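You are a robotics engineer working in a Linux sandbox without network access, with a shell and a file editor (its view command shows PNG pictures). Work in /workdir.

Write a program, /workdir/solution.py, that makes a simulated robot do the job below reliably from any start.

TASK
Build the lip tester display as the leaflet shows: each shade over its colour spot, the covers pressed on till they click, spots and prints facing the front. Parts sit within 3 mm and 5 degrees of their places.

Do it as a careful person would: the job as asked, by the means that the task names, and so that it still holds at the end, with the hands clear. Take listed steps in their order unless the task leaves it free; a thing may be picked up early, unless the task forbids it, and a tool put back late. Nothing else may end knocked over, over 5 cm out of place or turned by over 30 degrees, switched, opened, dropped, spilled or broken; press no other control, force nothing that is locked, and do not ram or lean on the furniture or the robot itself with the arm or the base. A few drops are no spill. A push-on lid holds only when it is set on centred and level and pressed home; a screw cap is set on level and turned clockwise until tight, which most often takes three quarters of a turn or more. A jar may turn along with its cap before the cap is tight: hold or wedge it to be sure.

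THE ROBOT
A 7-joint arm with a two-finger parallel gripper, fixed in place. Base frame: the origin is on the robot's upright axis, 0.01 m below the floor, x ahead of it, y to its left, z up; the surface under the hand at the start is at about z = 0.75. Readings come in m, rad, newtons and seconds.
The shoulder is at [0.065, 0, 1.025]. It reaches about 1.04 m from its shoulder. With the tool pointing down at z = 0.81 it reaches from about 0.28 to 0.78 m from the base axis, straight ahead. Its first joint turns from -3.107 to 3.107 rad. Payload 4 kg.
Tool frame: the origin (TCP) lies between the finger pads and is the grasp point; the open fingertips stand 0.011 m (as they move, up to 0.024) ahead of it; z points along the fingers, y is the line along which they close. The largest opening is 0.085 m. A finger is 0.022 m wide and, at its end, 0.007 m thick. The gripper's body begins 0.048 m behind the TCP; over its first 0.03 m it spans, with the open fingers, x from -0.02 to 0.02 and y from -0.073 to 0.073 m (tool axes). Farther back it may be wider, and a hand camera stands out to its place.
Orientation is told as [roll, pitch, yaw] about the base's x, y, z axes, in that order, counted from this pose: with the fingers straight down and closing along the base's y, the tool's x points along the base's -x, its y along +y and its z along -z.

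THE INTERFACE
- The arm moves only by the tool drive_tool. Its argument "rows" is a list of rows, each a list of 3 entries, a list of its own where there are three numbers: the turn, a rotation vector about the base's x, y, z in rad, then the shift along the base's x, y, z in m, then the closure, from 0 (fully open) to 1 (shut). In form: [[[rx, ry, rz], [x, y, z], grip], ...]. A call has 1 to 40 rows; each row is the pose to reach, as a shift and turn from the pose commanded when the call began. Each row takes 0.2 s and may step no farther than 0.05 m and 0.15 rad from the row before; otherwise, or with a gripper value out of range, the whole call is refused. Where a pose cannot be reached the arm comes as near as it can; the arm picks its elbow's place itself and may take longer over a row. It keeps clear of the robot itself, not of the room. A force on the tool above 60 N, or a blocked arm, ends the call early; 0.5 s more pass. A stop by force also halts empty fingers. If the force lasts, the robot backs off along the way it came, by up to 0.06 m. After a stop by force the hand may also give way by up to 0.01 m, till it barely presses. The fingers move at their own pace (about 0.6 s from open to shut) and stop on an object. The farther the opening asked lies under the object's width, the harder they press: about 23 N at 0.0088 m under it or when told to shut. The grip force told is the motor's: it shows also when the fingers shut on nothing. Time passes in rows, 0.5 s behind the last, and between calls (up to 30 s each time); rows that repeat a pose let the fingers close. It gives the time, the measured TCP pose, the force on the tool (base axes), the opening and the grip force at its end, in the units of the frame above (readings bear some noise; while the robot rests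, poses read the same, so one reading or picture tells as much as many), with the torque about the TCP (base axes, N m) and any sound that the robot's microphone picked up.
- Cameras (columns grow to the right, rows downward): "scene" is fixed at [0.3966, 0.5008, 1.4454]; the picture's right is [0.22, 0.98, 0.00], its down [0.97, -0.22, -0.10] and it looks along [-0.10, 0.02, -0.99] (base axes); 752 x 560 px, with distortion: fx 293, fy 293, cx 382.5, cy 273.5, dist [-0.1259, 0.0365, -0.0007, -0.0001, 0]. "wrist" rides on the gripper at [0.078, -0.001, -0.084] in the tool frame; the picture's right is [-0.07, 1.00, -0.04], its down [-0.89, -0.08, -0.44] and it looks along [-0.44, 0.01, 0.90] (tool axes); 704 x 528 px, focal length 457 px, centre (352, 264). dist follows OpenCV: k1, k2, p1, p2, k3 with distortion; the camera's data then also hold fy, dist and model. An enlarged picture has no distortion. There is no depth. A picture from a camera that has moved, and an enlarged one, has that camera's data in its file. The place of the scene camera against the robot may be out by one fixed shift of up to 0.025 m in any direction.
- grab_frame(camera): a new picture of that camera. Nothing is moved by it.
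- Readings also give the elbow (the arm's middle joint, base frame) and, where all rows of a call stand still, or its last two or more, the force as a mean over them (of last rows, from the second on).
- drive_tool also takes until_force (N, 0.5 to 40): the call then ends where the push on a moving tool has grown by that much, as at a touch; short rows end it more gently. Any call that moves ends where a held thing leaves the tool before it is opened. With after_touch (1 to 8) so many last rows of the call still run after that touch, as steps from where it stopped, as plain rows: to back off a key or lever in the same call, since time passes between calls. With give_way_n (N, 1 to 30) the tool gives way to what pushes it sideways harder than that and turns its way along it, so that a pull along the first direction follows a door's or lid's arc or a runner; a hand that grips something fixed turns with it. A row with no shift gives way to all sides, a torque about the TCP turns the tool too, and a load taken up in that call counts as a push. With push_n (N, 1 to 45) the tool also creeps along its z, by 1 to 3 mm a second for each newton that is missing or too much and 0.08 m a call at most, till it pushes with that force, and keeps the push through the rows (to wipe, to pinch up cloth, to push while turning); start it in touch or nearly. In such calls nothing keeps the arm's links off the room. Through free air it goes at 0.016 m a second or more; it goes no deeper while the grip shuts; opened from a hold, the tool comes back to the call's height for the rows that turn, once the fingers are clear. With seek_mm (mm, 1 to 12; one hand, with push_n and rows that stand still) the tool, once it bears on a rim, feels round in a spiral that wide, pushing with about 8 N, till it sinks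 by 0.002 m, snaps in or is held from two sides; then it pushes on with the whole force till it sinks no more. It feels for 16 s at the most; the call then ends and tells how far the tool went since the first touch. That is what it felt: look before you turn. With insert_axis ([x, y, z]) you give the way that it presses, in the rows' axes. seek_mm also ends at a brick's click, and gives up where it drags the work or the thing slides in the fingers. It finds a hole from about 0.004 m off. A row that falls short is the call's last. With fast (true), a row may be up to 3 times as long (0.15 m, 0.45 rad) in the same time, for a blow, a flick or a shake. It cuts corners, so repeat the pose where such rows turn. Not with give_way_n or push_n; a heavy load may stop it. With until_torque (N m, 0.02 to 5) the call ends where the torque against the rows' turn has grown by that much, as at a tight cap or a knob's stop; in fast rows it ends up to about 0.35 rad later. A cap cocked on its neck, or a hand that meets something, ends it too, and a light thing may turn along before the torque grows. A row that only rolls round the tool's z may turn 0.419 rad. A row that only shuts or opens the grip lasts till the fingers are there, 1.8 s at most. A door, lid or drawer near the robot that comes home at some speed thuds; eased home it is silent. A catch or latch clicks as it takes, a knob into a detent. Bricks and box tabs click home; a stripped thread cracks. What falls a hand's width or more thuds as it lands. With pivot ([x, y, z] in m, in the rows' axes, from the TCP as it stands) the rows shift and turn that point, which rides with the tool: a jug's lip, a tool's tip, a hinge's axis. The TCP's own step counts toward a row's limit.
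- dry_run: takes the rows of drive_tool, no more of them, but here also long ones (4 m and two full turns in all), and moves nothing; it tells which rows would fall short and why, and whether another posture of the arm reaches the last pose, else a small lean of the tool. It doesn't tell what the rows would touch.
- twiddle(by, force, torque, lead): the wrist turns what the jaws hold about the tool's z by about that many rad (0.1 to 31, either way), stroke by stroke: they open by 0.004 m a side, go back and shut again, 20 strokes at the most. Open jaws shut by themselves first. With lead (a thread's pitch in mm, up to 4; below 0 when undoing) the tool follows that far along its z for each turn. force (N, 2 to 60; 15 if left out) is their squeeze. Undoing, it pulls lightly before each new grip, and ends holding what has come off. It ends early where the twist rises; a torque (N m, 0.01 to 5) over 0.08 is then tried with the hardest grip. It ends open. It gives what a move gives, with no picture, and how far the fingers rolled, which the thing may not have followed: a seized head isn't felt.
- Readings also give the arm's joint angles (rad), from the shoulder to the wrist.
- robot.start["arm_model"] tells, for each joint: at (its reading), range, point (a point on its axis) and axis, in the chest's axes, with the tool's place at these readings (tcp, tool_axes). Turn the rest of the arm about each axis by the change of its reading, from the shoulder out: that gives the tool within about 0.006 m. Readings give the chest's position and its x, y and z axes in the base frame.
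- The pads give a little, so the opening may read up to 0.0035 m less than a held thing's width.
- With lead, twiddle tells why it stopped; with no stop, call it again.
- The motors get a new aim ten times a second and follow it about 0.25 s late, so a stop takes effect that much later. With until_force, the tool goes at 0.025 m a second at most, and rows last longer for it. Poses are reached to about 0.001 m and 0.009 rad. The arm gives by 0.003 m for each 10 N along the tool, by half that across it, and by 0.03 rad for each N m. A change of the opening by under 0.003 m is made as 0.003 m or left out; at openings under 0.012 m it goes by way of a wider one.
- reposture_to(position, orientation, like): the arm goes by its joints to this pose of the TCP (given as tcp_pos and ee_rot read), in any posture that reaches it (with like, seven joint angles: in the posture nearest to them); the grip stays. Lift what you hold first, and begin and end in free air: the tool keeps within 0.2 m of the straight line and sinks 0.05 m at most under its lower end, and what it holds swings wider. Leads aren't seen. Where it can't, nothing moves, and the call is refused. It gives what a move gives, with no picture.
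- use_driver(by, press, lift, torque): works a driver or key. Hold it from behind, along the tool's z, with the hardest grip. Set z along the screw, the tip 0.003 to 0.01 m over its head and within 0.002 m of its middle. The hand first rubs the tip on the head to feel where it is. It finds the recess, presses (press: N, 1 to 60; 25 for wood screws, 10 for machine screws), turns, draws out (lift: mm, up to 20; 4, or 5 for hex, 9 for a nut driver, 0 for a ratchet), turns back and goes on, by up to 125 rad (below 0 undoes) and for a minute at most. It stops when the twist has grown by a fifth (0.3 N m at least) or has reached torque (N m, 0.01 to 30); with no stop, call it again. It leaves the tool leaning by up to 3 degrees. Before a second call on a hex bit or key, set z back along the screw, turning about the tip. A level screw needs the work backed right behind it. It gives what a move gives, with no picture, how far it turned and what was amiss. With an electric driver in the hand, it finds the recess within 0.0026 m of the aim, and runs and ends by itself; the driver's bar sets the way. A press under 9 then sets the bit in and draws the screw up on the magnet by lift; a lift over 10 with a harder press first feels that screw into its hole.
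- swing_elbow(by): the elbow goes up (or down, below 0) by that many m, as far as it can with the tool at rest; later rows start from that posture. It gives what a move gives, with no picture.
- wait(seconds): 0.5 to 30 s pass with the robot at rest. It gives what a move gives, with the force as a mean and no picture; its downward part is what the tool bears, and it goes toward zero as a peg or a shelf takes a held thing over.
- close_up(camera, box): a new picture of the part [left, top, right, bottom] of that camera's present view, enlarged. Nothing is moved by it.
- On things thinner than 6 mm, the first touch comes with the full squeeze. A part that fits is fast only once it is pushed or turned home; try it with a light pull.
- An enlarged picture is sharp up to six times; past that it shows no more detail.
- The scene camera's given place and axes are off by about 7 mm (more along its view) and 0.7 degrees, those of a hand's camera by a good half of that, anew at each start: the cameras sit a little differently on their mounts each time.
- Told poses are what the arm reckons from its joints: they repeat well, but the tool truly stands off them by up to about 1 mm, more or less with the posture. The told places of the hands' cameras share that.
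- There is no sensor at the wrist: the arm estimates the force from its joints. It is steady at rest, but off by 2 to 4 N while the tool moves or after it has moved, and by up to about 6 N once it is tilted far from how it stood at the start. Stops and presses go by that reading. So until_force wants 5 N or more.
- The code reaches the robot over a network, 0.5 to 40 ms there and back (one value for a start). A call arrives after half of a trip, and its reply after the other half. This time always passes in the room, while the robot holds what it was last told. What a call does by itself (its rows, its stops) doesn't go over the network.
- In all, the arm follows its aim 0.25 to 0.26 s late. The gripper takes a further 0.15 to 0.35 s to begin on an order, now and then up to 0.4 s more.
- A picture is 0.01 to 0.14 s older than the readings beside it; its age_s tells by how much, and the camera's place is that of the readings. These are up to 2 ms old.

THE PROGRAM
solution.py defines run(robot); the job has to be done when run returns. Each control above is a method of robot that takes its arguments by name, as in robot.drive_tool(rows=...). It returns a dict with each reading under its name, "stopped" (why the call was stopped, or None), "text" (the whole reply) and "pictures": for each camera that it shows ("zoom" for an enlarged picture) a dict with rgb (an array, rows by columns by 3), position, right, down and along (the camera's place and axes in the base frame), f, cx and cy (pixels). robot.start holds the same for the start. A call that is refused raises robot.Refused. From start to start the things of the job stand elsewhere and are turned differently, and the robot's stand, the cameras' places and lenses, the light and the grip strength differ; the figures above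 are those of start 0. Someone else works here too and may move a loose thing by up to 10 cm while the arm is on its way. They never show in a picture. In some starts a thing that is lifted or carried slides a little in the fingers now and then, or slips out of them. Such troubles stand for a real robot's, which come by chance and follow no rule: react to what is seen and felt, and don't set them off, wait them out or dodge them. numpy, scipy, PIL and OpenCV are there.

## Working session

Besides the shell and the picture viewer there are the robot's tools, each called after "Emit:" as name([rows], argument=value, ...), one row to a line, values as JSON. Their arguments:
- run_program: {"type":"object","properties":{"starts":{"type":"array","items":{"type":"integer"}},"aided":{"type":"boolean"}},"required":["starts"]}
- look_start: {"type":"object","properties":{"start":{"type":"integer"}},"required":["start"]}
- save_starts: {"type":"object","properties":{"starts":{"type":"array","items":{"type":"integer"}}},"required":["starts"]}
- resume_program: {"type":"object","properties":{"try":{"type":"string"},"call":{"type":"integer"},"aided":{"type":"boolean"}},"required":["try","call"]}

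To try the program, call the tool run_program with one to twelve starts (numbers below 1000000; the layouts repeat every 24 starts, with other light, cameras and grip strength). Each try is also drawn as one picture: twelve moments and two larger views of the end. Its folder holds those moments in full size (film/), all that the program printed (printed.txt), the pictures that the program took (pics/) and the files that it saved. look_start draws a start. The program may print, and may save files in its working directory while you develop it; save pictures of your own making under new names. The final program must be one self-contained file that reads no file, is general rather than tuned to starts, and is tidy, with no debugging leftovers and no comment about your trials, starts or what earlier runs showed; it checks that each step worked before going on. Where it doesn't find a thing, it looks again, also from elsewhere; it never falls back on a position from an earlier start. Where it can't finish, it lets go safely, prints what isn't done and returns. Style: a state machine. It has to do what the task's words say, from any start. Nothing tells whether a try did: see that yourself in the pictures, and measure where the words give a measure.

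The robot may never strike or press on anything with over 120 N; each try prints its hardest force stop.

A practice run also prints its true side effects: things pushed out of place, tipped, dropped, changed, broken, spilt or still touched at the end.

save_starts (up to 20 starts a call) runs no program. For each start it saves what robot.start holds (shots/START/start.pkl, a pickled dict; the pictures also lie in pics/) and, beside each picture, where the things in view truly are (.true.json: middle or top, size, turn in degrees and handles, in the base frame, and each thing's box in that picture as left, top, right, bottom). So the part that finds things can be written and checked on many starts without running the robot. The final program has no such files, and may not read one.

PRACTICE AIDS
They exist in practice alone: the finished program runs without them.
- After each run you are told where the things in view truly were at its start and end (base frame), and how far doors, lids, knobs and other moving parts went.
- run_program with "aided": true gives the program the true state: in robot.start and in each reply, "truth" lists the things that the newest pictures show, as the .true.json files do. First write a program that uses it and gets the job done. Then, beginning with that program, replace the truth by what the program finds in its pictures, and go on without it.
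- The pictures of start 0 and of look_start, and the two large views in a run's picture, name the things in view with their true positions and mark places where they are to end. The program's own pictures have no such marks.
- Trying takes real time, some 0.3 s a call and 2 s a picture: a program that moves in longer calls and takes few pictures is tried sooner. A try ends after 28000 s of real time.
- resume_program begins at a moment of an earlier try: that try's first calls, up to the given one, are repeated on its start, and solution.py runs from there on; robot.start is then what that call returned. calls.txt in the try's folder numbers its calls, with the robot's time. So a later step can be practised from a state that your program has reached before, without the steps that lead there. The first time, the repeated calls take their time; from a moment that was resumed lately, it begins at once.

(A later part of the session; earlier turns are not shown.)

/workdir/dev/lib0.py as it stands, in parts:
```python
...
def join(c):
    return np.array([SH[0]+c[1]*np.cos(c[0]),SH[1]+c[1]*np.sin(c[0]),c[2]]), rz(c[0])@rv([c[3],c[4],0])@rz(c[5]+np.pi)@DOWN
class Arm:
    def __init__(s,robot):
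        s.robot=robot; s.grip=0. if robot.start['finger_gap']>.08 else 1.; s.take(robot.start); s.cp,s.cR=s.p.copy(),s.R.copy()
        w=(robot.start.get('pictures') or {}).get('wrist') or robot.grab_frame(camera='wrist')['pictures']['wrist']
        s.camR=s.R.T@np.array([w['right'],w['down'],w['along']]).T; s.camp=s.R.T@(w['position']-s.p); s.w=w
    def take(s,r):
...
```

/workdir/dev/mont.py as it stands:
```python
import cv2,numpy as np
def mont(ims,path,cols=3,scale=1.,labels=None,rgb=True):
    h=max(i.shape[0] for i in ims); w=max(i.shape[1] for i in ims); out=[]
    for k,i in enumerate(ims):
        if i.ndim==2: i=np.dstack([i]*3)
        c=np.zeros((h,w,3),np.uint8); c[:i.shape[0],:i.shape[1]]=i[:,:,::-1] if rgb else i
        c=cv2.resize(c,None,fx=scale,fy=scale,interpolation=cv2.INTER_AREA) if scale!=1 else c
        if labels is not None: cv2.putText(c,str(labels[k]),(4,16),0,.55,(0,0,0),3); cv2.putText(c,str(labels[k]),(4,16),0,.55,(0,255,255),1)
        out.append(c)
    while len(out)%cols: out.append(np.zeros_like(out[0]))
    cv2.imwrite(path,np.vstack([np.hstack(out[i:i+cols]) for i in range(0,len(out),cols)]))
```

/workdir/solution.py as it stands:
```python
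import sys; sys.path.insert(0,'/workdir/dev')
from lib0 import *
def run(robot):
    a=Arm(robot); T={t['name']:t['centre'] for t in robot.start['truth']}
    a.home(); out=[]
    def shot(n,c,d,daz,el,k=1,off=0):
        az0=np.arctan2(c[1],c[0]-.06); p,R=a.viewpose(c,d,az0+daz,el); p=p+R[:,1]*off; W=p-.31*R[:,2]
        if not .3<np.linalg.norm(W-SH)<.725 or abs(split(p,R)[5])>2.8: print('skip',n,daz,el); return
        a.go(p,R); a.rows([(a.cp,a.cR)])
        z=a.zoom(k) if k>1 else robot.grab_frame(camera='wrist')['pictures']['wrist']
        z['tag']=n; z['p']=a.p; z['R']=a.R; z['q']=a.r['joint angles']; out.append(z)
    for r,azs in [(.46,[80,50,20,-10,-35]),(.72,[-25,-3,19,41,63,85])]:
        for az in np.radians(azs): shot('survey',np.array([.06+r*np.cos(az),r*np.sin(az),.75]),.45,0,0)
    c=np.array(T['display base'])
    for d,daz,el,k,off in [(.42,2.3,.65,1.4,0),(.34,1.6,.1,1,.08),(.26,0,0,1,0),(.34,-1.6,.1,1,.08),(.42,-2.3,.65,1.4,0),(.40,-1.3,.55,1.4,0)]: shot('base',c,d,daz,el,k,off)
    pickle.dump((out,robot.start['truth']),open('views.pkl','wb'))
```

View /workdir/pics/a.png

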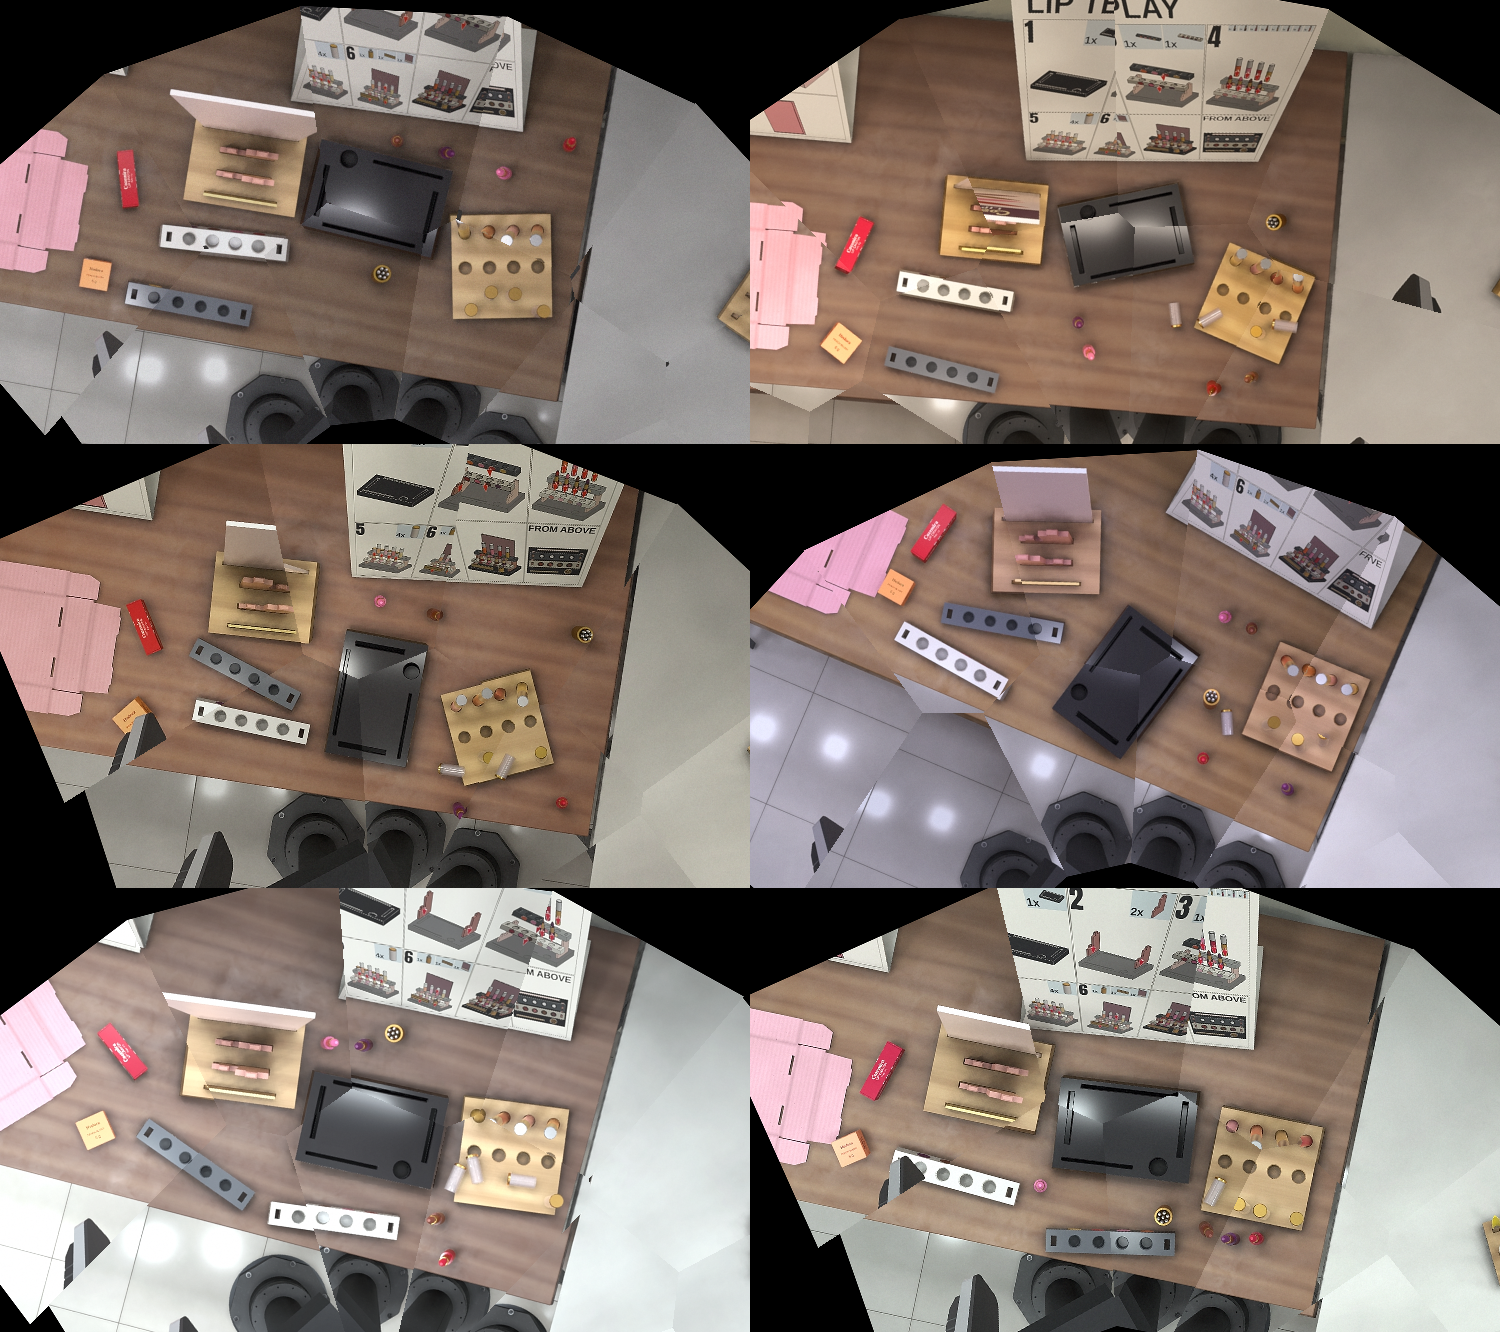

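```bash
mkdir -p /workdir/src && cd /workdir
cat > build.py <<'E'
"""python3 build.py [debug|none] : joins src/*.py; 'debug' appends dev/debug_tail.py"""
import glob, sys
text = '\n\n'.join(open(f).read().rstrip('\n') + '\n' for f in sorted(glob.glob('/workdir/src/*.py')))
open('/workdir/dev/sol.py', 'w').write(text)
mode = sys.argv[1] if len(sys.argv) > 1 else 'final'
if mode != 'none':
    open('/workdir/solution.py', 'w').write(text + ('' if mode == 'final' else '\n\n' + open(f'/workdir/dev/{mode}_tail.py').read()))
E
cat > src/10_head.py <<'E'
"""Builds the lip tester display.

The wrist camera finds the parts by fitting edge models of the kit, a planner chooses grasps that are in reach
and clear of everything seen, and each part is felt into its seat. A state machine runs the leaflet's steps.
Lengths are in metres, except in the kit's drawings, which are in millimetres at nominal size.
Poses are 4 x 4 matrices in the base frame.
"""
import itertools

import cv2
import numpy as np
from scipy.optimize import linear_sum_assignment
from scipy.spatial.transform import Rotation

X, Y, Z = np.eye(3)
MM = 0.001


class Trouble(Exception):
    """A step did not work out."""


# ---------------------------------------------------------------- geometry

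def unit(v):
    v = np.asarray(v, float)
    return v / np.maximum(np.linalg.norm(v, axis=-1, keepdims=True), 1e-12)


def wrap(angle):
    return (angle + np.pi) % (2 * np.pi) - np.pi


def heading(v):
    return np.arctan2(v[1], v[0])


def level(angle):
    """The level unit vector with this heading."""
    return np.array([np.cos(angle), np.sin(angle), 0.0])


def between(a, b):
    return np.arccos(np.clip(unit(a) @ unit(b), -1, 1))


def turn(rotvec):
    return cv2.Rodrigues(np.asarray(rotvec, float))[0]


def rotvec_of(matrix):
    return Rotation.from_matrix(matrix[:3, :3]).as_rotvec()


def pose(position=(0, 0, 0), axes=np.eye(3)):
    result = np.eye(4)
    result[:3, :3], result[:3, 3] = axes, position
    return result


def inverse(frame):
    return pose(-frame[:3, :3].T @ frame[:3, 3], frame[:3, :3].T)


def apply(frame, points):
    return np.asarray(points, float) @ frame[:3, :3].T + frame[:3, 3]


def shifted(frame, shift):
    return pose(frame[:3, 3] + shift, frame[:3, :3])


def turned(frame, rotvec, pivot):
    rotation = turn(rotvec)
    return pose(pivot + rotation @ (frame[:3, 3] - pivot), rotation @ frame[:3, :3])


def swing(a, b):
    """The smallest rotation vector that takes direction a to direction b."""
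    return unit(np.cross(a, b)) * between(a, b)


def apart(a, b):
    """Distance and angle between two poses."""
    cosine = (np.sum(a[:3, :3] * b[:3, :3]) - 1) / 2
    return np.linalg.norm(a[:3, 3] - b[:3, 3]), np.arccos(np.clip(cosine, -1, 1))


class Solid:
    """A box, or a cylinder about its own z."""

    def __init__(self, frame, half, round_=False):
        self.frame, self.half, self.round = frame, np.asarray(half, float), round_
        self.centre, self.radius = frame[:3, 3], np.linalg.norm(half)

    def moved(self, frame):
        return Solid(frame @ self.frame, self.half, self.round)

    def distance(self, points):
        """Signed distance of points from the surface."""
        q = np.abs((points - self.centre) @ self.frame[:3, :3])
        if self.round:
            q = np.stack([np.hypot(q[..., 0], q[..., 1]), q[..., 2]], -1) - self.half[1:]
        else:
            q = q - self.half
        return np.linalg.norm(np.maximum(q, 0), axis=-1) + np.minimum(q.max(-1), 0)

    def hides(self, points, eye, grow):
        """Which points have this solid, grown by a margin, between them and the eye."""
        half = self.half + grow
        start = (points - self.centre) @ self.frame[:3, :3]
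        way = (eye - points) @ self.frame[:3, :3] + 1e-12
        a, b = (-half - start) / way, (half - start) / way
        enter, leave = np.minimum(a, b), np.maximum(a, b)
        if self.round:
            square = (way[:, :2] ** 2).sum(1)
            middle = -(start[:, :2] * way[:, :2]).sum(1) / square
            spread = middle ** 2 - ((start[:, :2] ** 2).sum(1) - half[0] ** 2) / square
            spread = np.sign(spread) * np.sqrt(np.abs(spread))
            enter[:, 0], leave[:, 0] = middle - spread, middle + spread
        return np.maximum(enter.max(1), 0) < np.minimum(leave.min(1), 1)

    def surface(self, step):
        """Points all over the surface, about a step apart."""
        axes = [np.linspace(-1, 1, int(np.ceil(2 * h / step)) + 1) for h in self.half]
        grid = np.stack(np.meshgrid(*axes), -1).reshape(-1, 3)
        grid = grid[np.abs(grid).max(1) == 1]
        if self.round:
            grid[:, :2] = unit(grid[:, :2]) * np.abs(grid[:, :2]).max(1, keepdims=True)
        return apply(self.frame, grid * self.half)


def box(x, y, z, round_=False):
    """A solid from its spans in mm; a single number stands for a span to both sides."""
    spans = np.array([(-s, s) if np.isscalar(s) else sorted(s) for s in (x, y, z)], float) * MM
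    return Solid(pose(spans.mean(1)), (spans[:, 1] - spans[:, 0]) / 2, round_)


def rod(radius, low, high):
    return box(radius, radius, (low, high), True)
E
cat > src/20_kit.py <<'E'
# ---------------------------------------------------------------- the kit
# Each part has its origin in the middle of its foot, z up and its front toward -y.
# Edges are rows of a point and the edge's direction there.

def line(a, b, count):
    a, b = np.array(a, float), np.array(b, float)
    share = (np.arange(count)[:, None] + 1) / (count + 1)
    return np.hstack([(a + share * (b - a)) * MM, np.tile(unit(b - a), (count, 1))])


def outline(corners, step):
    pairs = zip(corners, corners[1:])
    return np.vstack([line(a, b, max(1, round(np.linalg.norm(np.subtract(a, b)) / step))) for a, b in pairs])


def rectangle(width, depth, z, step, x=0.0, y=0.0):
    signs = [(-1, -1), (1, -1), (1, 1), (-1, 1), (-1, -1)]
    return outline([(x + i * width / 2, y + j * depth / 2, z) for i, j in signs], step)


def circle(radius, z, count, x=0.0, y=0.0):
    angle = np.arange(count) * 2 * np.pi / count
    cos, sin = np.cos(angle), np.sin(angle)
    return np.c_[(x + radius * cos) * MM, (y + radius * sin) * MM, np.full(count, z * MM), -sin, cos, 0 * angle]


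def card_edges(width, thickness, height, step):
    sides = [line((i * width / 2, j * thickness / 2, 22), (i * width / 2, j * thickness / 2, height), 6)
             for i in (-1, 1) for j in (-1, 1)]
    return [rectangle(width, thickness, height, step)] + sides


class Kind:
    """The drawing of one kind of thing. Tubes are (radius, low, high) of round parts and give their silhouettes."""

    def __init__(self, name, edges, solids, tubes=()):
        self.name, self.edges, self.solids, self.tubes = name, np.vstack(edges), solids, tubes
        self.height = max(s.centre[2] + s.half[2] for s in solids)
        self.skin = np.vstack([s.surface(0.006 if s.radius < 0.07 else 0.01) for s in solids])


POCKETS = (-60, -20, 20, 60)
TRAY_POCKETS = (-63, -21, 21, 63)
PANEL_PROFILE = [(-45, 22), (-45, 36), (-33, 36), (-33, 46), (-17, 46), (-17, 36), (-2, 36), (-2, 76), (13.5, 76),
                 (13.5, 86), (29.5, 86), (29.5, 76), (45, 76), (45, 22)]

BASE = Kind('display base',
            [rectangle(230, 154, 24, 6), rectangle(9.6, 92, 24, 12, 95, 10), rectangle(9.6, 92, 24, 12, -95, 10),
             rectangle(164, 7.5, 24, 16, 0, 67), rectangle(123.5, 6.7, 24, 16, -40, -61.3),
             circle(15.2, 24, 20, 61.6, -54.6)],
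            [box(115, 77, (0, 24))])
PANEL = Kind('side panel',
             [outline([(x, y, z) for y, z in PANEL_PROFILE], 5) for x in (-4, 4)]
             + [line((-4, y, z), (4, y, z), 3) for y, z in ((-45, 36), (-2, 76), (45, 76))],
             [box(4, 45, (0, 36)), box(4, (-2, 45), (30, 76)), box(4, (-33, -17), (30, 47)),
              box(4, (13.5, 29.5), (70, 87))])
LIPSTICK_BAR, GLOSS_BAR = (
    Kind(name,
         [rectangle(216, 38, 18, 6)] + [rectangle(9.1, 17.2, 18, 5, x) for x in (-95, 95)]
         + [circle(radius, 18, 12, x) for x in POCKETS],
         [box(108, 19, (0, 18))])
    for name, radius in (('lipstick bar', 11.4), ('gloss bar', 10.2)))
HEADER = Kind('header card', card_edges(160, 5, 200, 8), [box(80, 2.5, (0, 200))])
STRIP = Kind('price strip', card_edges(120, 4, 38, 6), [box(60, 2, (0, 38))])
LIPSTICK = Kind('lipstick',
                [circle(10.2, 0.5, 16), circle(10.4, 28, 24), circle(7, 48, 16), circle(2, 67, 4)],
                [rod(10.5, 0, 28), rod(7, 27, 48), rod(5.7, 47, 60), rod(2.5, 59, 67)],
                [(10.5, 0, 28), (7, 28, 48), (5.7, 48, 58)])
GLOSS = Kind('lip gloss', [circle(9, 0.5, 12), circle(9, 52, 16), circle(9, 81.3, 24)], [rod(9, 0, 81.5)],
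             [(9, 0, 82)])
COVER = Kind('cover', [circle(10.4, 0, 12), circle(10.5, 42, 12), circle(10.5, 45.3, 24)], [rod(10.5, 0, 45.5)],
             [(10.4, 0, 45)])
CUP = Kind('wand cup', [circle(13.7, 0.5, 16), circle(13.9, 49.7, 24), circle(11, 50, 20)],
           [rod(14, 0, 50), rod(9, 49, 63)], [(14, 0, 50)])
RACK = Kind('panel rack', [rectangle(190, 147, 26, 6)], [box(95, 73.5, (0, 26))])
TRAY = Kind('tester tray', [rectangle(173, 172, 14, 8)] + [circle(11.4, 14, 12, x, 2.5) for x in TRAY_POCKETS],
            [box(86.5, 86, (0, 14))])


class Part:
    """A thing on the table and where it is believed to be."""

    def __init__(self, kind, frame, scale):
        self.kind, self.frame, self.scale = kind, frame, scale
        self.match = 0.0
        self.colour = None

    def at(self, frame):
        return Part(self.kind, frame, self.scale)

    def point(self, *place):
        """Where a place of the drawing is."""
        return apply(self.frame, np.array(place, float) * MM * self.scale)

    def seat(self, x, y, z, yaw=0.0):
        """The pose of something that stands at a place of the drawing."""
        return pose(self.point(x, y, z), self.frame[:3, :3] @ turn(Z * yaw))

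    @property
    def centre(self):
        return self.point(0, 0, self.kind.height / MM / 2)

    @property
    def axis(self):
        return self.frame[:3, 2]

    @property
    def upright(self):
        return self.axis[2] > 0.9

    def solids(self):
        return [Solid(self.frame @ pose(s.centre * self.scale), s.half * self.scale, s.round)
                for s in self.kind.solids]

    def skin(self):
        return apply(self.frame, self.kind.skin * self.scale)

    def edges(self, eye):
        """Edge points and directions in the part's own frame, with the silhouettes that this eye sees."""
        edges = [self.kind.edges]
        eye = apply(inverse(self.frame), eye) / self.scale
        for radius, low, high in self.kind.tubes:
            ratio = radius * MM / max(np.hypot(eye[0], eye[1]), 1e-9)
            if ratio < 0.3:
                for side in (-1, 1):
                    rim = level(heading(eye) + side * np.arccos(ratio)) * radius
                    edges.append(line(rim + Z * low, rim + Z * high, round((high - low) / 5)))
        edges = np.vstack(edges)
        return edges[:, :3], edges[:, 3:]


# ---------------------------------------------------------------- the hand

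OPEN = 0.085


def tip_reach(gap):
    """How far the fingertips stand ahead of the TCP at this opening."""
    return np.sqrt(0.057 ** 2 - (gap / 2 - 0.006) ** 2) - 0.0327


def finger_solids(gap):
    g, t = gap / 2 / MM, tip_reach(gap) / MM
    blocks = [(11, g, g + 7.5, t - 38, t), (8, g + 7, g + 13, t - 40, t - 6), (14, g + 2, g + 32, t - 58, t - 40),
              (19.5, g + 2, g + 14, t - 58, t - 38), (19.5, g / 2 + 4, g / 2 + 48, -62, t - 58)]
    return [box(x, (side * inner, side * outer), (back, front))
            for x, inner, outer, back, front in blocks for side in (-1, 1)]


HAND_BODY = [box(19.5, 68, (-100, -66)), box(30, 42, (-110, -72)), rod(41, -340, -108), box((60, 102), 22, (-135, -88)),
             box((38, 70), 10, (-142, -115)), box((38, 86), 47, (-180, -145)), box((-54, -28), 20, (-130, -90))]
E
cat > src/30_vision.py <<'E'
# ---------------------------------------------------------------- pictures

class View:
    """A picture of the wrist camera. The mount is the correction of the camera's told pose, shared by all views."""

    def __init__(self, picture, mount, blockers=()):
        axes = np.array([picture['right'], picture['down'], picture['along']]).T
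        self.told = pose(picture['position'], turn(rotvec_of(axes)))
        self.mount, self.blockers = mount, list(blockers)
        self.focal, self.middle = picture['f'], np.array([picture['cx'], picture['cy']]) - 0.5
        self.rgb = np.asarray(picture['rgb'])
        self.size = np.array(self.rgb.shape[1::-1])
        self.tones = cv2.GaussianBlur(np.sqrt(self.rgb.astype(np.float32) + 6) * 16, (0, 0), 0.7)
        self.grain = np.median(np.linalg.norm(self.tones[::4, 2::4] - self.tones[::4, :-2:4], axis=2)) / 2

    @property
    def frame(self):
        return self.told @ self.mount

    @property
    def eye(self):
        return self.frame[:3, 3]

    def project(self, points):
        local = apply(inverse(self.frame), points)
        return local[..., :2] / np.maximum(local[..., 2:], 1e-3) * self.focal + self.middle

    def rays(self, pixels):
        return unit(np.c_[(pixels - self.middle) / self.focal, np.ones(len(pixels))] @ self.frame[:3, :3].T)

    def frames(self, points, border=4):
        pixels = self.project(points)
        return np.all((pixels > border) & (pixels < self.size - 1 - border), -1)

    def sees(self, points, solids=(), own=()):
        """Which points are in the picture and hidden by nothing known."""
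        return self.frames(points) & in_sight(points, self.eye, [(own, -0.0007), (solids, 0), (self.blockers, 0.003)])

    def colours(self, points):
        pixels = self.project(points).astype(np.float32).reshape(-1, points.shape[-2], 2)
        found = cv2.remap(self.rgb, pixels, None, cv2.INTER_LINEAR, borderMode=cv2.BORDER_REPLICATE)
        return found.reshape(points.shape).astype(float)

    def edges_near(self, points, directions, reach):
        """Looks across each model edge. Gives the pixels found, the normals, the offsets and the strengths."""
        pixels = self.project(points)
        along = unit(self.project(points + directions * 1e-4) - pixels)
        across = along[:, ::-1] * [-1, 1]
        span = int(np.ceil(max(2.5, reach * self.focal / np.linalg.norm(points.mean(0) - self.eye))))
        steps = np.arange(-span - 2, span + 3)
        grid = (pixels[:, None, None] + steps[:, None] * across[:, None, None]
                + np.arange(-2, 3)[:, None, None] * along[:, None, None]).astype(np.float32)
        patch = cv2.remap(self.tones, grid.reshape(-1, len(steps), 2), None, cv2.INTER_LINEAR,
                          borderMode=cv2.BORDER_REPLICATE).reshape(len(points), 5, len(steps), 3)
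        profile = patch.mean(1)
        slope = np.linalg.norm(profile[:, 2:] - profile[:, :-2], axis=2) / 2
        askew = np.linalg.norm(patch[:, 3] - patch[:, 1], axis=2)[:, 2:-2] / 2
        here = slope[:, 1:-1]
        peaks = np.where((here >= slope[:, :-2]) & (here >= slope[:, 2:]) & (askew < 0.5 * here + self.grain), here, 0)
        best = (np.sqrt(peaks) * np.exp(-0.5 * (steps[2:-2] / span) ** 2)).argmax(1)
        rows = np.arange(len(points))
        before, top, after = (slope[rows, best + k] for k in range(3))
        offset = steps[best + 2] + np.clip((before - after) / np.minimum(before - 2 * top + after, -1e-6) / 2, -0.5, 0.5)
        return pixels + offset[:, None] * across, across, offset, peaks[rows, best] / (1.2 + 1.5 * self.grain)

    def from_above(self, corner, cell, size):
        """The picture laid on the level plane through the corner of a grid, and where it is valid."""
        local = inverse(self.frame)
        plane = np.c_[local[:3, 0] * cell, local[:3, 1] * cell, apply(local, corner)]
        warp = np.array([[self.focal, 0, self.middle[0]], [0, self.focal, self.middle[1]], [0, 0, 1]]) @ plane
        valid = np.zeros(self.rgb.shape[:2], np.uint8)
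        valid[4:-4, 4:-4] = 1
        for solid in self.blockers:
            corners = Solid(solid.frame, solid.half + 0.003).surface(1.0)
            if apply(local, corners)[:, 2].min() > 0.005:
                cv2.fillConvexPoly(valid, cv2.convexHull(self.project(corners).astype(np.int32)), 0)
        blur = 0.4 * cell * self.focal / (self.eye[2] - corner[2])
        tones = cv2.GaussianBlur(self.tones, (0, 0), blur) if blur > 0.5 else self.tones
        flags = cv2.INTER_LINEAR | cv2.WARP_INVERSE_MAP
        return cv2.warpPerspective(tones, warp, size, flags=flags), cv2.warpPerspective(valid, warp, size, flags=flags)


def in_sight(points, eye, groups):
    """Which points the eye can see past groups of (solids, margin)."""
    clear = np.ones(len(points), bool)
    middle = points.mean(0)
    spread, way = np.linalg.norm(points - middle, axis=1).max(), unit(eye - middle)
    for solids, margin in groups:
        for solid in solids:
            offset = solid.centre - middle
            if offset @ offset - (offset @ way) ** 2 < (solid.radius + spread + 0.004) ** 2:
                clear &= ~solid.hides(points, eye, margin)
    return clear


def freedom(shifts=(), turns=()):
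    """The ways in which a fit may move a part, each as long as it is likely to be."""
    return np.array([np.r_[v, 0, 0, 0] for v in shifts] + [np.r_[0, 0, 0, v] for v in turns])


def resting(part, slack=0.005, rise=0.0003, lean=0.0):
    """The freedom of a part that rests on something."""
    return freedom([X * slack, Y * slack, Z * rise], [Z * slack / np.ptp(part.kind.skin) * 3, X * lean, Y * lean])


def edge_equations(part, view, points, directions, reach):
    """For each edge found: its place, the gradient and size of its miss, and its weight."""
    places = apply(part.frame, points * part.scale)
    pixels, across, _, strength = view.edges_near(places, directions @ part.frame[:3, :3].T, reach)
    normals = unit(np.cross(view.rays(pixels), view.rays(pixels + across[:, ::-1] * [-1, 1])))
    noise = np.hypot(0.0003, 0.7 * np.linalg.norm(places.mean(0) - view.eye) / view.focal)
    weight = np.clip(strength - 0.8, 0, 1) * min(1.0, 30 / len(points)) / noise ** 2
    return places, normals, ((places - view.eye) * normals).sum(1), weight


def visible_edges(part, views, solids):
    found, own = [], part.solids()
    for view in views:
        points, directions = part.edges(view.eye)
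        places = apply(part.frame, points * part.scale)
        if view.frames(places).sum() >= 8:
            seen = view.sees(places, solids, own)
            if seen.sum() >= 8:
                found.append((view, points[seen], directions[seen]))
    return found


def agreement(part, sightings):
    """The share of the part's visible edges that the pictures bear out."""
    marks = [np.zeros(4)]
    for view, points, directions in sightings:
        places = apply(part.frame, points * part.scale)
        _, _, offset, strength = view.edges_near(places, directions @ part.frame[:3, :3].T, 0.001)
        near = np.abs(offset) < max(1.2, 0.0011 * view.focal / np.linalg.norm(places.mean(0) - view.eye))
        marks.append(near * np.clip(strength - 0.5, 0, 1))
    return np.concatenate(marks).mean()


def fit(part, views, ways, solids=(), reach=0.004, sizing=0.0, mounting=0.0):
    """Moves a part until its edges lie on those in the pictures, and notes how well they then agree.

    With sizing its scale is fitted too, with mounting the camera's mount.
    """
    total = np.zeros(len(ways) + 7)
    reaches = [r for r in (0.016, 0.012, 0.008, 0.006, 0.004, 0.003, 0.002, 0.0015, 0.001) if r <= reach]
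    sightings = visible_edges(part, views, solids)
    for span in reaches if sightings else ():
        rows, misses, weights, centre = [], [], [], part.centre
        for view, points, directions in sightings:
            places, normals, miss, weight = edge_equations(part, view, points, directions, span)
            camera = view.frame[:3, :3]
            rows.append(np.c_[np.c_[normals, np.cross(places - centre, normals)] @ ways.T,
                              ((places - part.frame[:3, 3]) * normals).sum(1) * sizing,
                              -normals @ camera * 0.004 * mounting,
                              -np.cross(places - view.eye, normals) @ camera * 0.008 * mounting])
            misses.append(miss)
            weights.append(weight)
        rows, misses, weights = np.vstack(rows), np.concatenate(misses), np.concatenate(weights)
        step = np.zeros(len(total))
        for softness in (1.0, 0.6, 0.4, 0.4):
            trust = weights / (1 + ((misses + rows @ step) / (softness * span)) ** 2) ** 2
            step = -np.linalg.solve((rows.T * trust) @ rows + np.eye(len(total)), (rows.T * trust) @ misses + total)
        total += step
        motion = step[:-7] @ ways
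        part.frame = shifted(turned(part.frame, motion[3:], centre), motion[:3])
        part.scale *= 1 + step[-7] * sizing
        if mounting:
            views[0].mount[:] = views[0].mount @ pose(step[-6:-3] * 0.004 * mounting, turn(step[-3:] * 0.008 * mounting))
    part.match = agreement(part, visible_edges(part, views, solids) if reach > 0.002 else sightings)
    return part


class Chart:
    """The directions of edges on level planes, averaged over views, in which parts are searched by template."""

    def __init__(self, views, low, high, cell):
        self.views, self.low, self.cell = views, np.array(low[:2], float), cell
        self.size = tuple(int(n) for n in np.ceil((np.array(high[:2]) - self.low) / cell))
        self.layers = {}

    def layer(self, height):
        key = round(height / 0.002)
        if key not in self.layers:
            total, count = 0, 0
            for view in self.views:
                tones, valid = view.from_above(np.r_[self.low, height], self.cell, self.size)
                dx, dy = (cv2.Sobel(tones, cv2.CV_32F, i, 1 - i, scale=1 / 8) for i in (1, 0))
                xx, yy, xy = (np.einsum('ijk,ijk->ij', a, b) for a, b in ((dx, dx), (dy, dy), (dx, dy)))
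                valid = cv2.erode(valid, np.ones((3, 3))).astype(np.float32)
                total = total + np.dstack([xx - yy, 2 * xy]) * (valid / (xx + yy + (3 + view.grain) ** 2))[..., None]
                count = count + valid
            self.layers[key] = (total / (count + 0.3)[..., None]).astype(np.float32)
        return self.layers[key]

    def search(self, part, yaws, count):
        """The best places for a part, given at x = y = 0, as copies of it that are shifted and turned about z."""
        points, directions = part.edges(Z * 100)
        places, directions = apply(part.frame, points * part.scale), directions @ part.frame[:3, :3].T
        if part.upright:
            keep = (np.abs(directions[:, 2]) < 0.1) & (points[:, 2] > 0.005)
        else:
            keep = np.abs(directions[:, 2]) < 0.8
            places[:, 2] = part.centre[2]
        places, directions = places[keep], directions[keep]
        half = int(np.linalg.norm(places[:, :2], axis=1).max() / self.cell) + 2
        heights = places[:, 2].round(4)
        layers = {h: cv2.copyMakeBorder(self.layer(h), *[half] * 4, cv2.BORDER_CONSTANT) for h in set(heights)}
        best, best_yaw = np.zeros(self.size[::-1], np.float32), np.zeros(self.size[::-1])
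        for yaw in yaws:
            cells = np.round((places @ turn(Z * yaw).T)[:, :2] / self.cell).astype(int) + half
            angle = 2 * (np.arctan2(directions[:, 1], directions[:, 0]) + yaw)
            score = 0
            for height, layer in layers.items():
                template, mine = np.zeros((2 * half + 1, 2 * half + 1, 2), np.float32), heights == height
                np.add.at(template, (cells[mine, 1], cells[mine, 0]), -np.c_[np.cos(angle), np.sin(angle)][mine])
                score = score + cv2.matchTemplate(layer, template / len(places), cv2.TM_CCORR)
            best_yaw[score > best] = yaw
            best = np.maximum(best, score)
        found = []
        for _ in range(count):
            _, score, _, (i, j) = cv2.minMaxLoc(best)
            if score <= 0:
                break
            place = np.r_[self.low + np.array([i, j]) * self.cell, 0]
            found.append(part.at(pose(place, turn(Z * best_yaw[j, i])) @ part.frame))
            found[-1].match = score
            cv2.circle(best, (i, j), int(0.012 / self.cell), 0, -1)
        return found
E
python3 build.py none; cat > dev/data.py <<'E'
from sol import *
import pickle,time,sys
from mont import mont
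np.set_printoptions(precision=2,suppress=True,linewidth=170)
def load(n,run='011'):
    P,T=pickle.load(open(f'/workdir/runs/{run}_start{n}/views.pkl','rb')); mount=np.eye(4); V=[]
    for p in P:
        v=View(p,mount,[s.moved(pose(p['p'],p['R'])) for s in finger_solids(OPEN)]); v.tag=p['tag']; V.append(v)
    return V,T,mount
def err(part,T,name):
    t=min([t for t in T if t['name']==name],key=lambda t:np.linalg.norm(t['centre']-part.centre))
    return np.r_[(part.centre-t['centre'])*1e3,np.degrees(wrap(heading(part.frame[:3,0])-np.radians(t['yaw'])))].round(1)
def draw(v,parts,solids=(),im=None):
    im=v.rgb.copy() if im is None else im
    for p in parts:
        for _,pts,_ in visible_edges(p,[v],solids):
            for u in v.project(apply(p.frame,pts*p.scale)): cv2.circle(im,(int(u[0]*16),int(u[1]*16)),10,(0,255,0),-1,cv2.LINE_AA,4)
    return im
def crop(v,p,size=128,w=.1,dots=False):
    u=v.project(p.centre); k=size/(w*v.focal/np.linalg.norm(v.eye-p.centre))
    im=cv2.warpAffine(v.rgb,np.array([[k,0,size/2-k*u[0]],[0,k,size/2-k*u[1]]]),(size,size),flags=cv2.INTER_CUBIC)
    if dots:
        for _,pts,_ in visible_edges(p,[v],()):
            for q in (v.project(apply(p.frame,pts*p.scale))-u)*k+size/2: cv2.circle(im,(int(q[0]*16),int(q[1]*16)),8,(0,255,0),-1,cv2.LINE_AA,4)
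    return im
E
cat > dev/t5.py <<'E'
from data import *
out={}
for n in range(24,36):
    V,T,mount=load(n); S=[v for v in V if v.tag=='survey']; t0=time.time()
    ch=Chart(S,(-.2,-.45),(1.,1.),.004); C=[]
    for s in (.94,.98,1.02,1.06): C+=ch.search(Part(BASE,pose(Z*.742),s),np.radians(np.arange(0,360,3)),1)
    b=max(C,key=lambda p:p.match); m0=b.match
    b=max([fit(b.at(b.seat(0,0,0,y)),S,resting(b,.01,.01),reach=.008,sizing=.03) for y in (0,np.pi)],key=lambda p:p.match); m1=b.match
    fit(b,V,resting(b,.01,.01),reach=.012,sizing=.03,mounting=1); fit(b,V,resting(b,.01,.01),reach=.003,sizing=.03,mounting=1)
    z=b.frame[2,3]; s=b.scale
    print(n,'base %.2f %.2f %.2f'%(m0,m1,b.match),err(b,T,'display base'),'len %.1f'%(s*230),T[0]['size'][0],mount[:3,3]*1e3,rotvec_of(mount)*1e3,'grain %.1f'%V[0].grain,'%.1fs'%(time.time()-t0)); t0=time.time()
    ch=Chart(S,(-.2,-.45),(1.,1.),.003); L=[b]; txt=''
    for k,rng in ((RACK,180),(TRAY,180),(LIPSTICK_BAR,180)):
        C=ch.search(Part(k,pose(Z*z),s),np.radians(np.arange(0,rng,2)),4); m=[c.match for c in C]
        for c in C: fit(c,V,resting(c))
        txt+=f' {k.name[-4:]} {np.array(m)} {np.array([c.match for c in C])}'; C.sort(key=lambda c:-c.match); L+=C[:2 if k is LIPSTICK_BAR else 1]
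    print('   ',txt,'%.1fs'%(time.time()-t0))
    out[n]=(mount,[(p.kind.name,p.frame) for p in L],s)
pickle.dump(out,open('big.pkl','wb'))
E
cd dev; python3 t5.py
```

```text
24 base 0.68 0.66 0.84 [ 0.9  0.6  0.  -0.5] len 241.3 0.241 [-1.44 -3.62 -0.68] [ 0.93 -4.9  -3.43] grain 1.2 5.1s
     rack [0.72 0.67 0.65 0.61] [0.81 0.59 0.66 0.69] tray [0.79 0.45 0.4  0.39] [0.82 0.38 0.34 0.35]  bar [0.88 0.85 0.63 0.62] [0.94 0.69 0.67 0.59] 7.0s
25 base 0.77 0.72 0.92 [-0.3 -0.  -0.4  0.3] len 247.4 0.248 [-1.88  5.94  3.4 ] [ 2.7  -1.75 -1.19] grain 0.9 5.2s
     rack [0.7  0.68 0.67 0.66] [0.78 0.64 0.63 0.65] tray [0.75 0.46 0.37 0.35] [0.8  0.44 0.43 0.44]  bar [0.87 0.86 0.62 0.62] [0.97 0.75 0.55 0.53] 7.3s
26 base 0.79 0.88 0.88 [-0.6  0.6 -0.8 -0. ] len 241.3 0.241 [0.7  0.23 7.96] [-0.06 -1.32  1.6 ] grain 0.9 5.1s
     rack [0.71 0.71 0.69 0.67] [0.81 0.7  0.53 0.63] tray [0.76 0.48 0.4  0.4 ] [0.84 0.47 0.44 0.42]  bar [0.87 0.87 0.62 0.62] [0.98 0.79 0.65 0.54] 6.8s
27 base 0.66 0.76 0.91 [-1.1 -0.4 -1.   0.4] len 218.8 0.219 [-2.71  5.24  2.8 ] [-0.4   2.83  0.62] grain 0.6 4.6s
     rack [0.8  0.69 0.69 0.67] [0.74 0.68 0.61 0.7 ] tray [0.74 0.44 0.4  0.36] [0.79 0.38 0.44 0.4 ]  bar [0.89 0.81 0.64 0.64] [0.98 0.83 0.63 0.58] 6.1s
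28 base 0.77 0.80 0.92 [ 1.   0.3 -0.3 -0.4] len 223.1 0.223 [ 0.77 -0.93 -0.67] [ 5.24 -5.96 -2.44] grain 1.1 5.1s
     rack [0.74 0.69 0.68 0.66] [0.8  0.72 0.68 0.67] tray [0.74 0.43 0.34 0.34] [0.79 0.39 0.46 0.38]  bar [0.89 0.85 0.64 0.62] [0.96 0.85 0.64 0.54] 6.8s
29 base 0.79 0.92 0.92 [0.2 0.1 0.2 0. ] len 221.8 0.222 [ 2.53 -3.49  4.29] [-2.56 -0.94  1.86] grain 1.3 5.0s
     rack [0.74 0.71 0.71 0.66] [0.77 0.61 0.71 0.53] tray [0.78 0.44 0.42 0.39] [0.82 0.48 0.42 0.3 ]  bar [0.9  0.82 0.65 0.64] [0.97 0.81 0.64 0.68] 6.6s
30 base 0.82 0.81 0.90 [ 0.1  0.7 -0.2 -0.3] len 231.9 0.232 [-1.71  1.62 -6.26] [5.82 3.9  2.84] grain 0.8 4.9s
     rack [0.7  0.69 0.69 0.66] [0.64 0.55 0.82 0.63] tray [0.78 0.47 0.36 0.36] [0.79 0.38 0.35 0.33]  bar [0.87 0.86 0.65 0.64] [0.95 0.75 0.74 0.6 ] 7.2s
31 base 0.78 0.86 0.88 [-0.1 -0.5  0.2  0.3] len 245.8 0.246 [ 0.85 -0.2   0.57] [-1.53 -2.15  1.36] grain 0.7 5.7s
     rack [0.78 0.71 0.68 0.67] [0.76 0.68 0.57 0.69] tray [0.78 0.45 0.4  0.4 ] [0.82 0.44 0.46 0.38]  bar [0.86 0.83 0.62 0.61] [0.92 0.8  0.67 0.68] 7.4s
32 base 0.77 0.49 0.89 [-0.2  0.2 -0.7  0.3] len 248.3 0.248 [ 2.79  1.18 -2.54] [ 1.24  4.36 -5.01] grain 0.6 5.2s
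     rack [0.77 0.71 0.7  0.67] [0.78 0.64 0.58 0.65] tray [0.74 0.45 0.44 0.43] [0.74 0.43 0.42 0.41]  bar [0.86 0.79 0.63 0.6 ] [0.78 0.9  0.5  0.52] 6.4s
33 base 0.69 0.80 0.88 [-0.   0.1 -0.1 -0.2] len 226.7 0.227 [-1.93  0.06  0.14] [ 1.73 -1.39 -0.36] grain 1.0 5.2s
     rack [0.74 0.71 0.69 0.67] [0.74 0.67 0.62 0.67] tray [0.83 0.47 0.39 0.36] [0.83 0.46 0.42 0.29]  bar [0.83 0.83 0.6  0.59] [0.81 0.97 0.58 0.6 ] 6.9s
34 base 0.66 0.54 0.85 [ 0.4 -0.1 -1.5 -0.2] len 247.1 0.247 [ 2.18 -1.5  -7.55] [-5.59  5.25 -5.88] grain 0.8 5.6s
     rack [0.76 0.72 0.71 0.66] [0.74 0.61 0.64 0.61] tray [0.72 0.42 0.42 0.38] [0.77 0.4  0.39 0.39]  bar [0.87 0.8  0.63 0.6 ] [0.89 0.74 0.55 0.59] 7.9s
35 base 0.79 0.92 0.92 [-0.1 -0.3  0.   0.2] len 246.9 0.247 [ 1.75 -0.22  2.73] [-0.45 -4.68 -0.6 ] grain 1.0 5.6s
     rack [0.68 0.66 0.65 0.64] [0.68 0.79 0.66 0.6 ] tray [0.8  0.48 0.42 0.39] [0.85 0.43 0.49 0.38]  bar [0.81 0.73 0.6  0.59] [0.96 0.83 0.66 0.53] 7.5s
```

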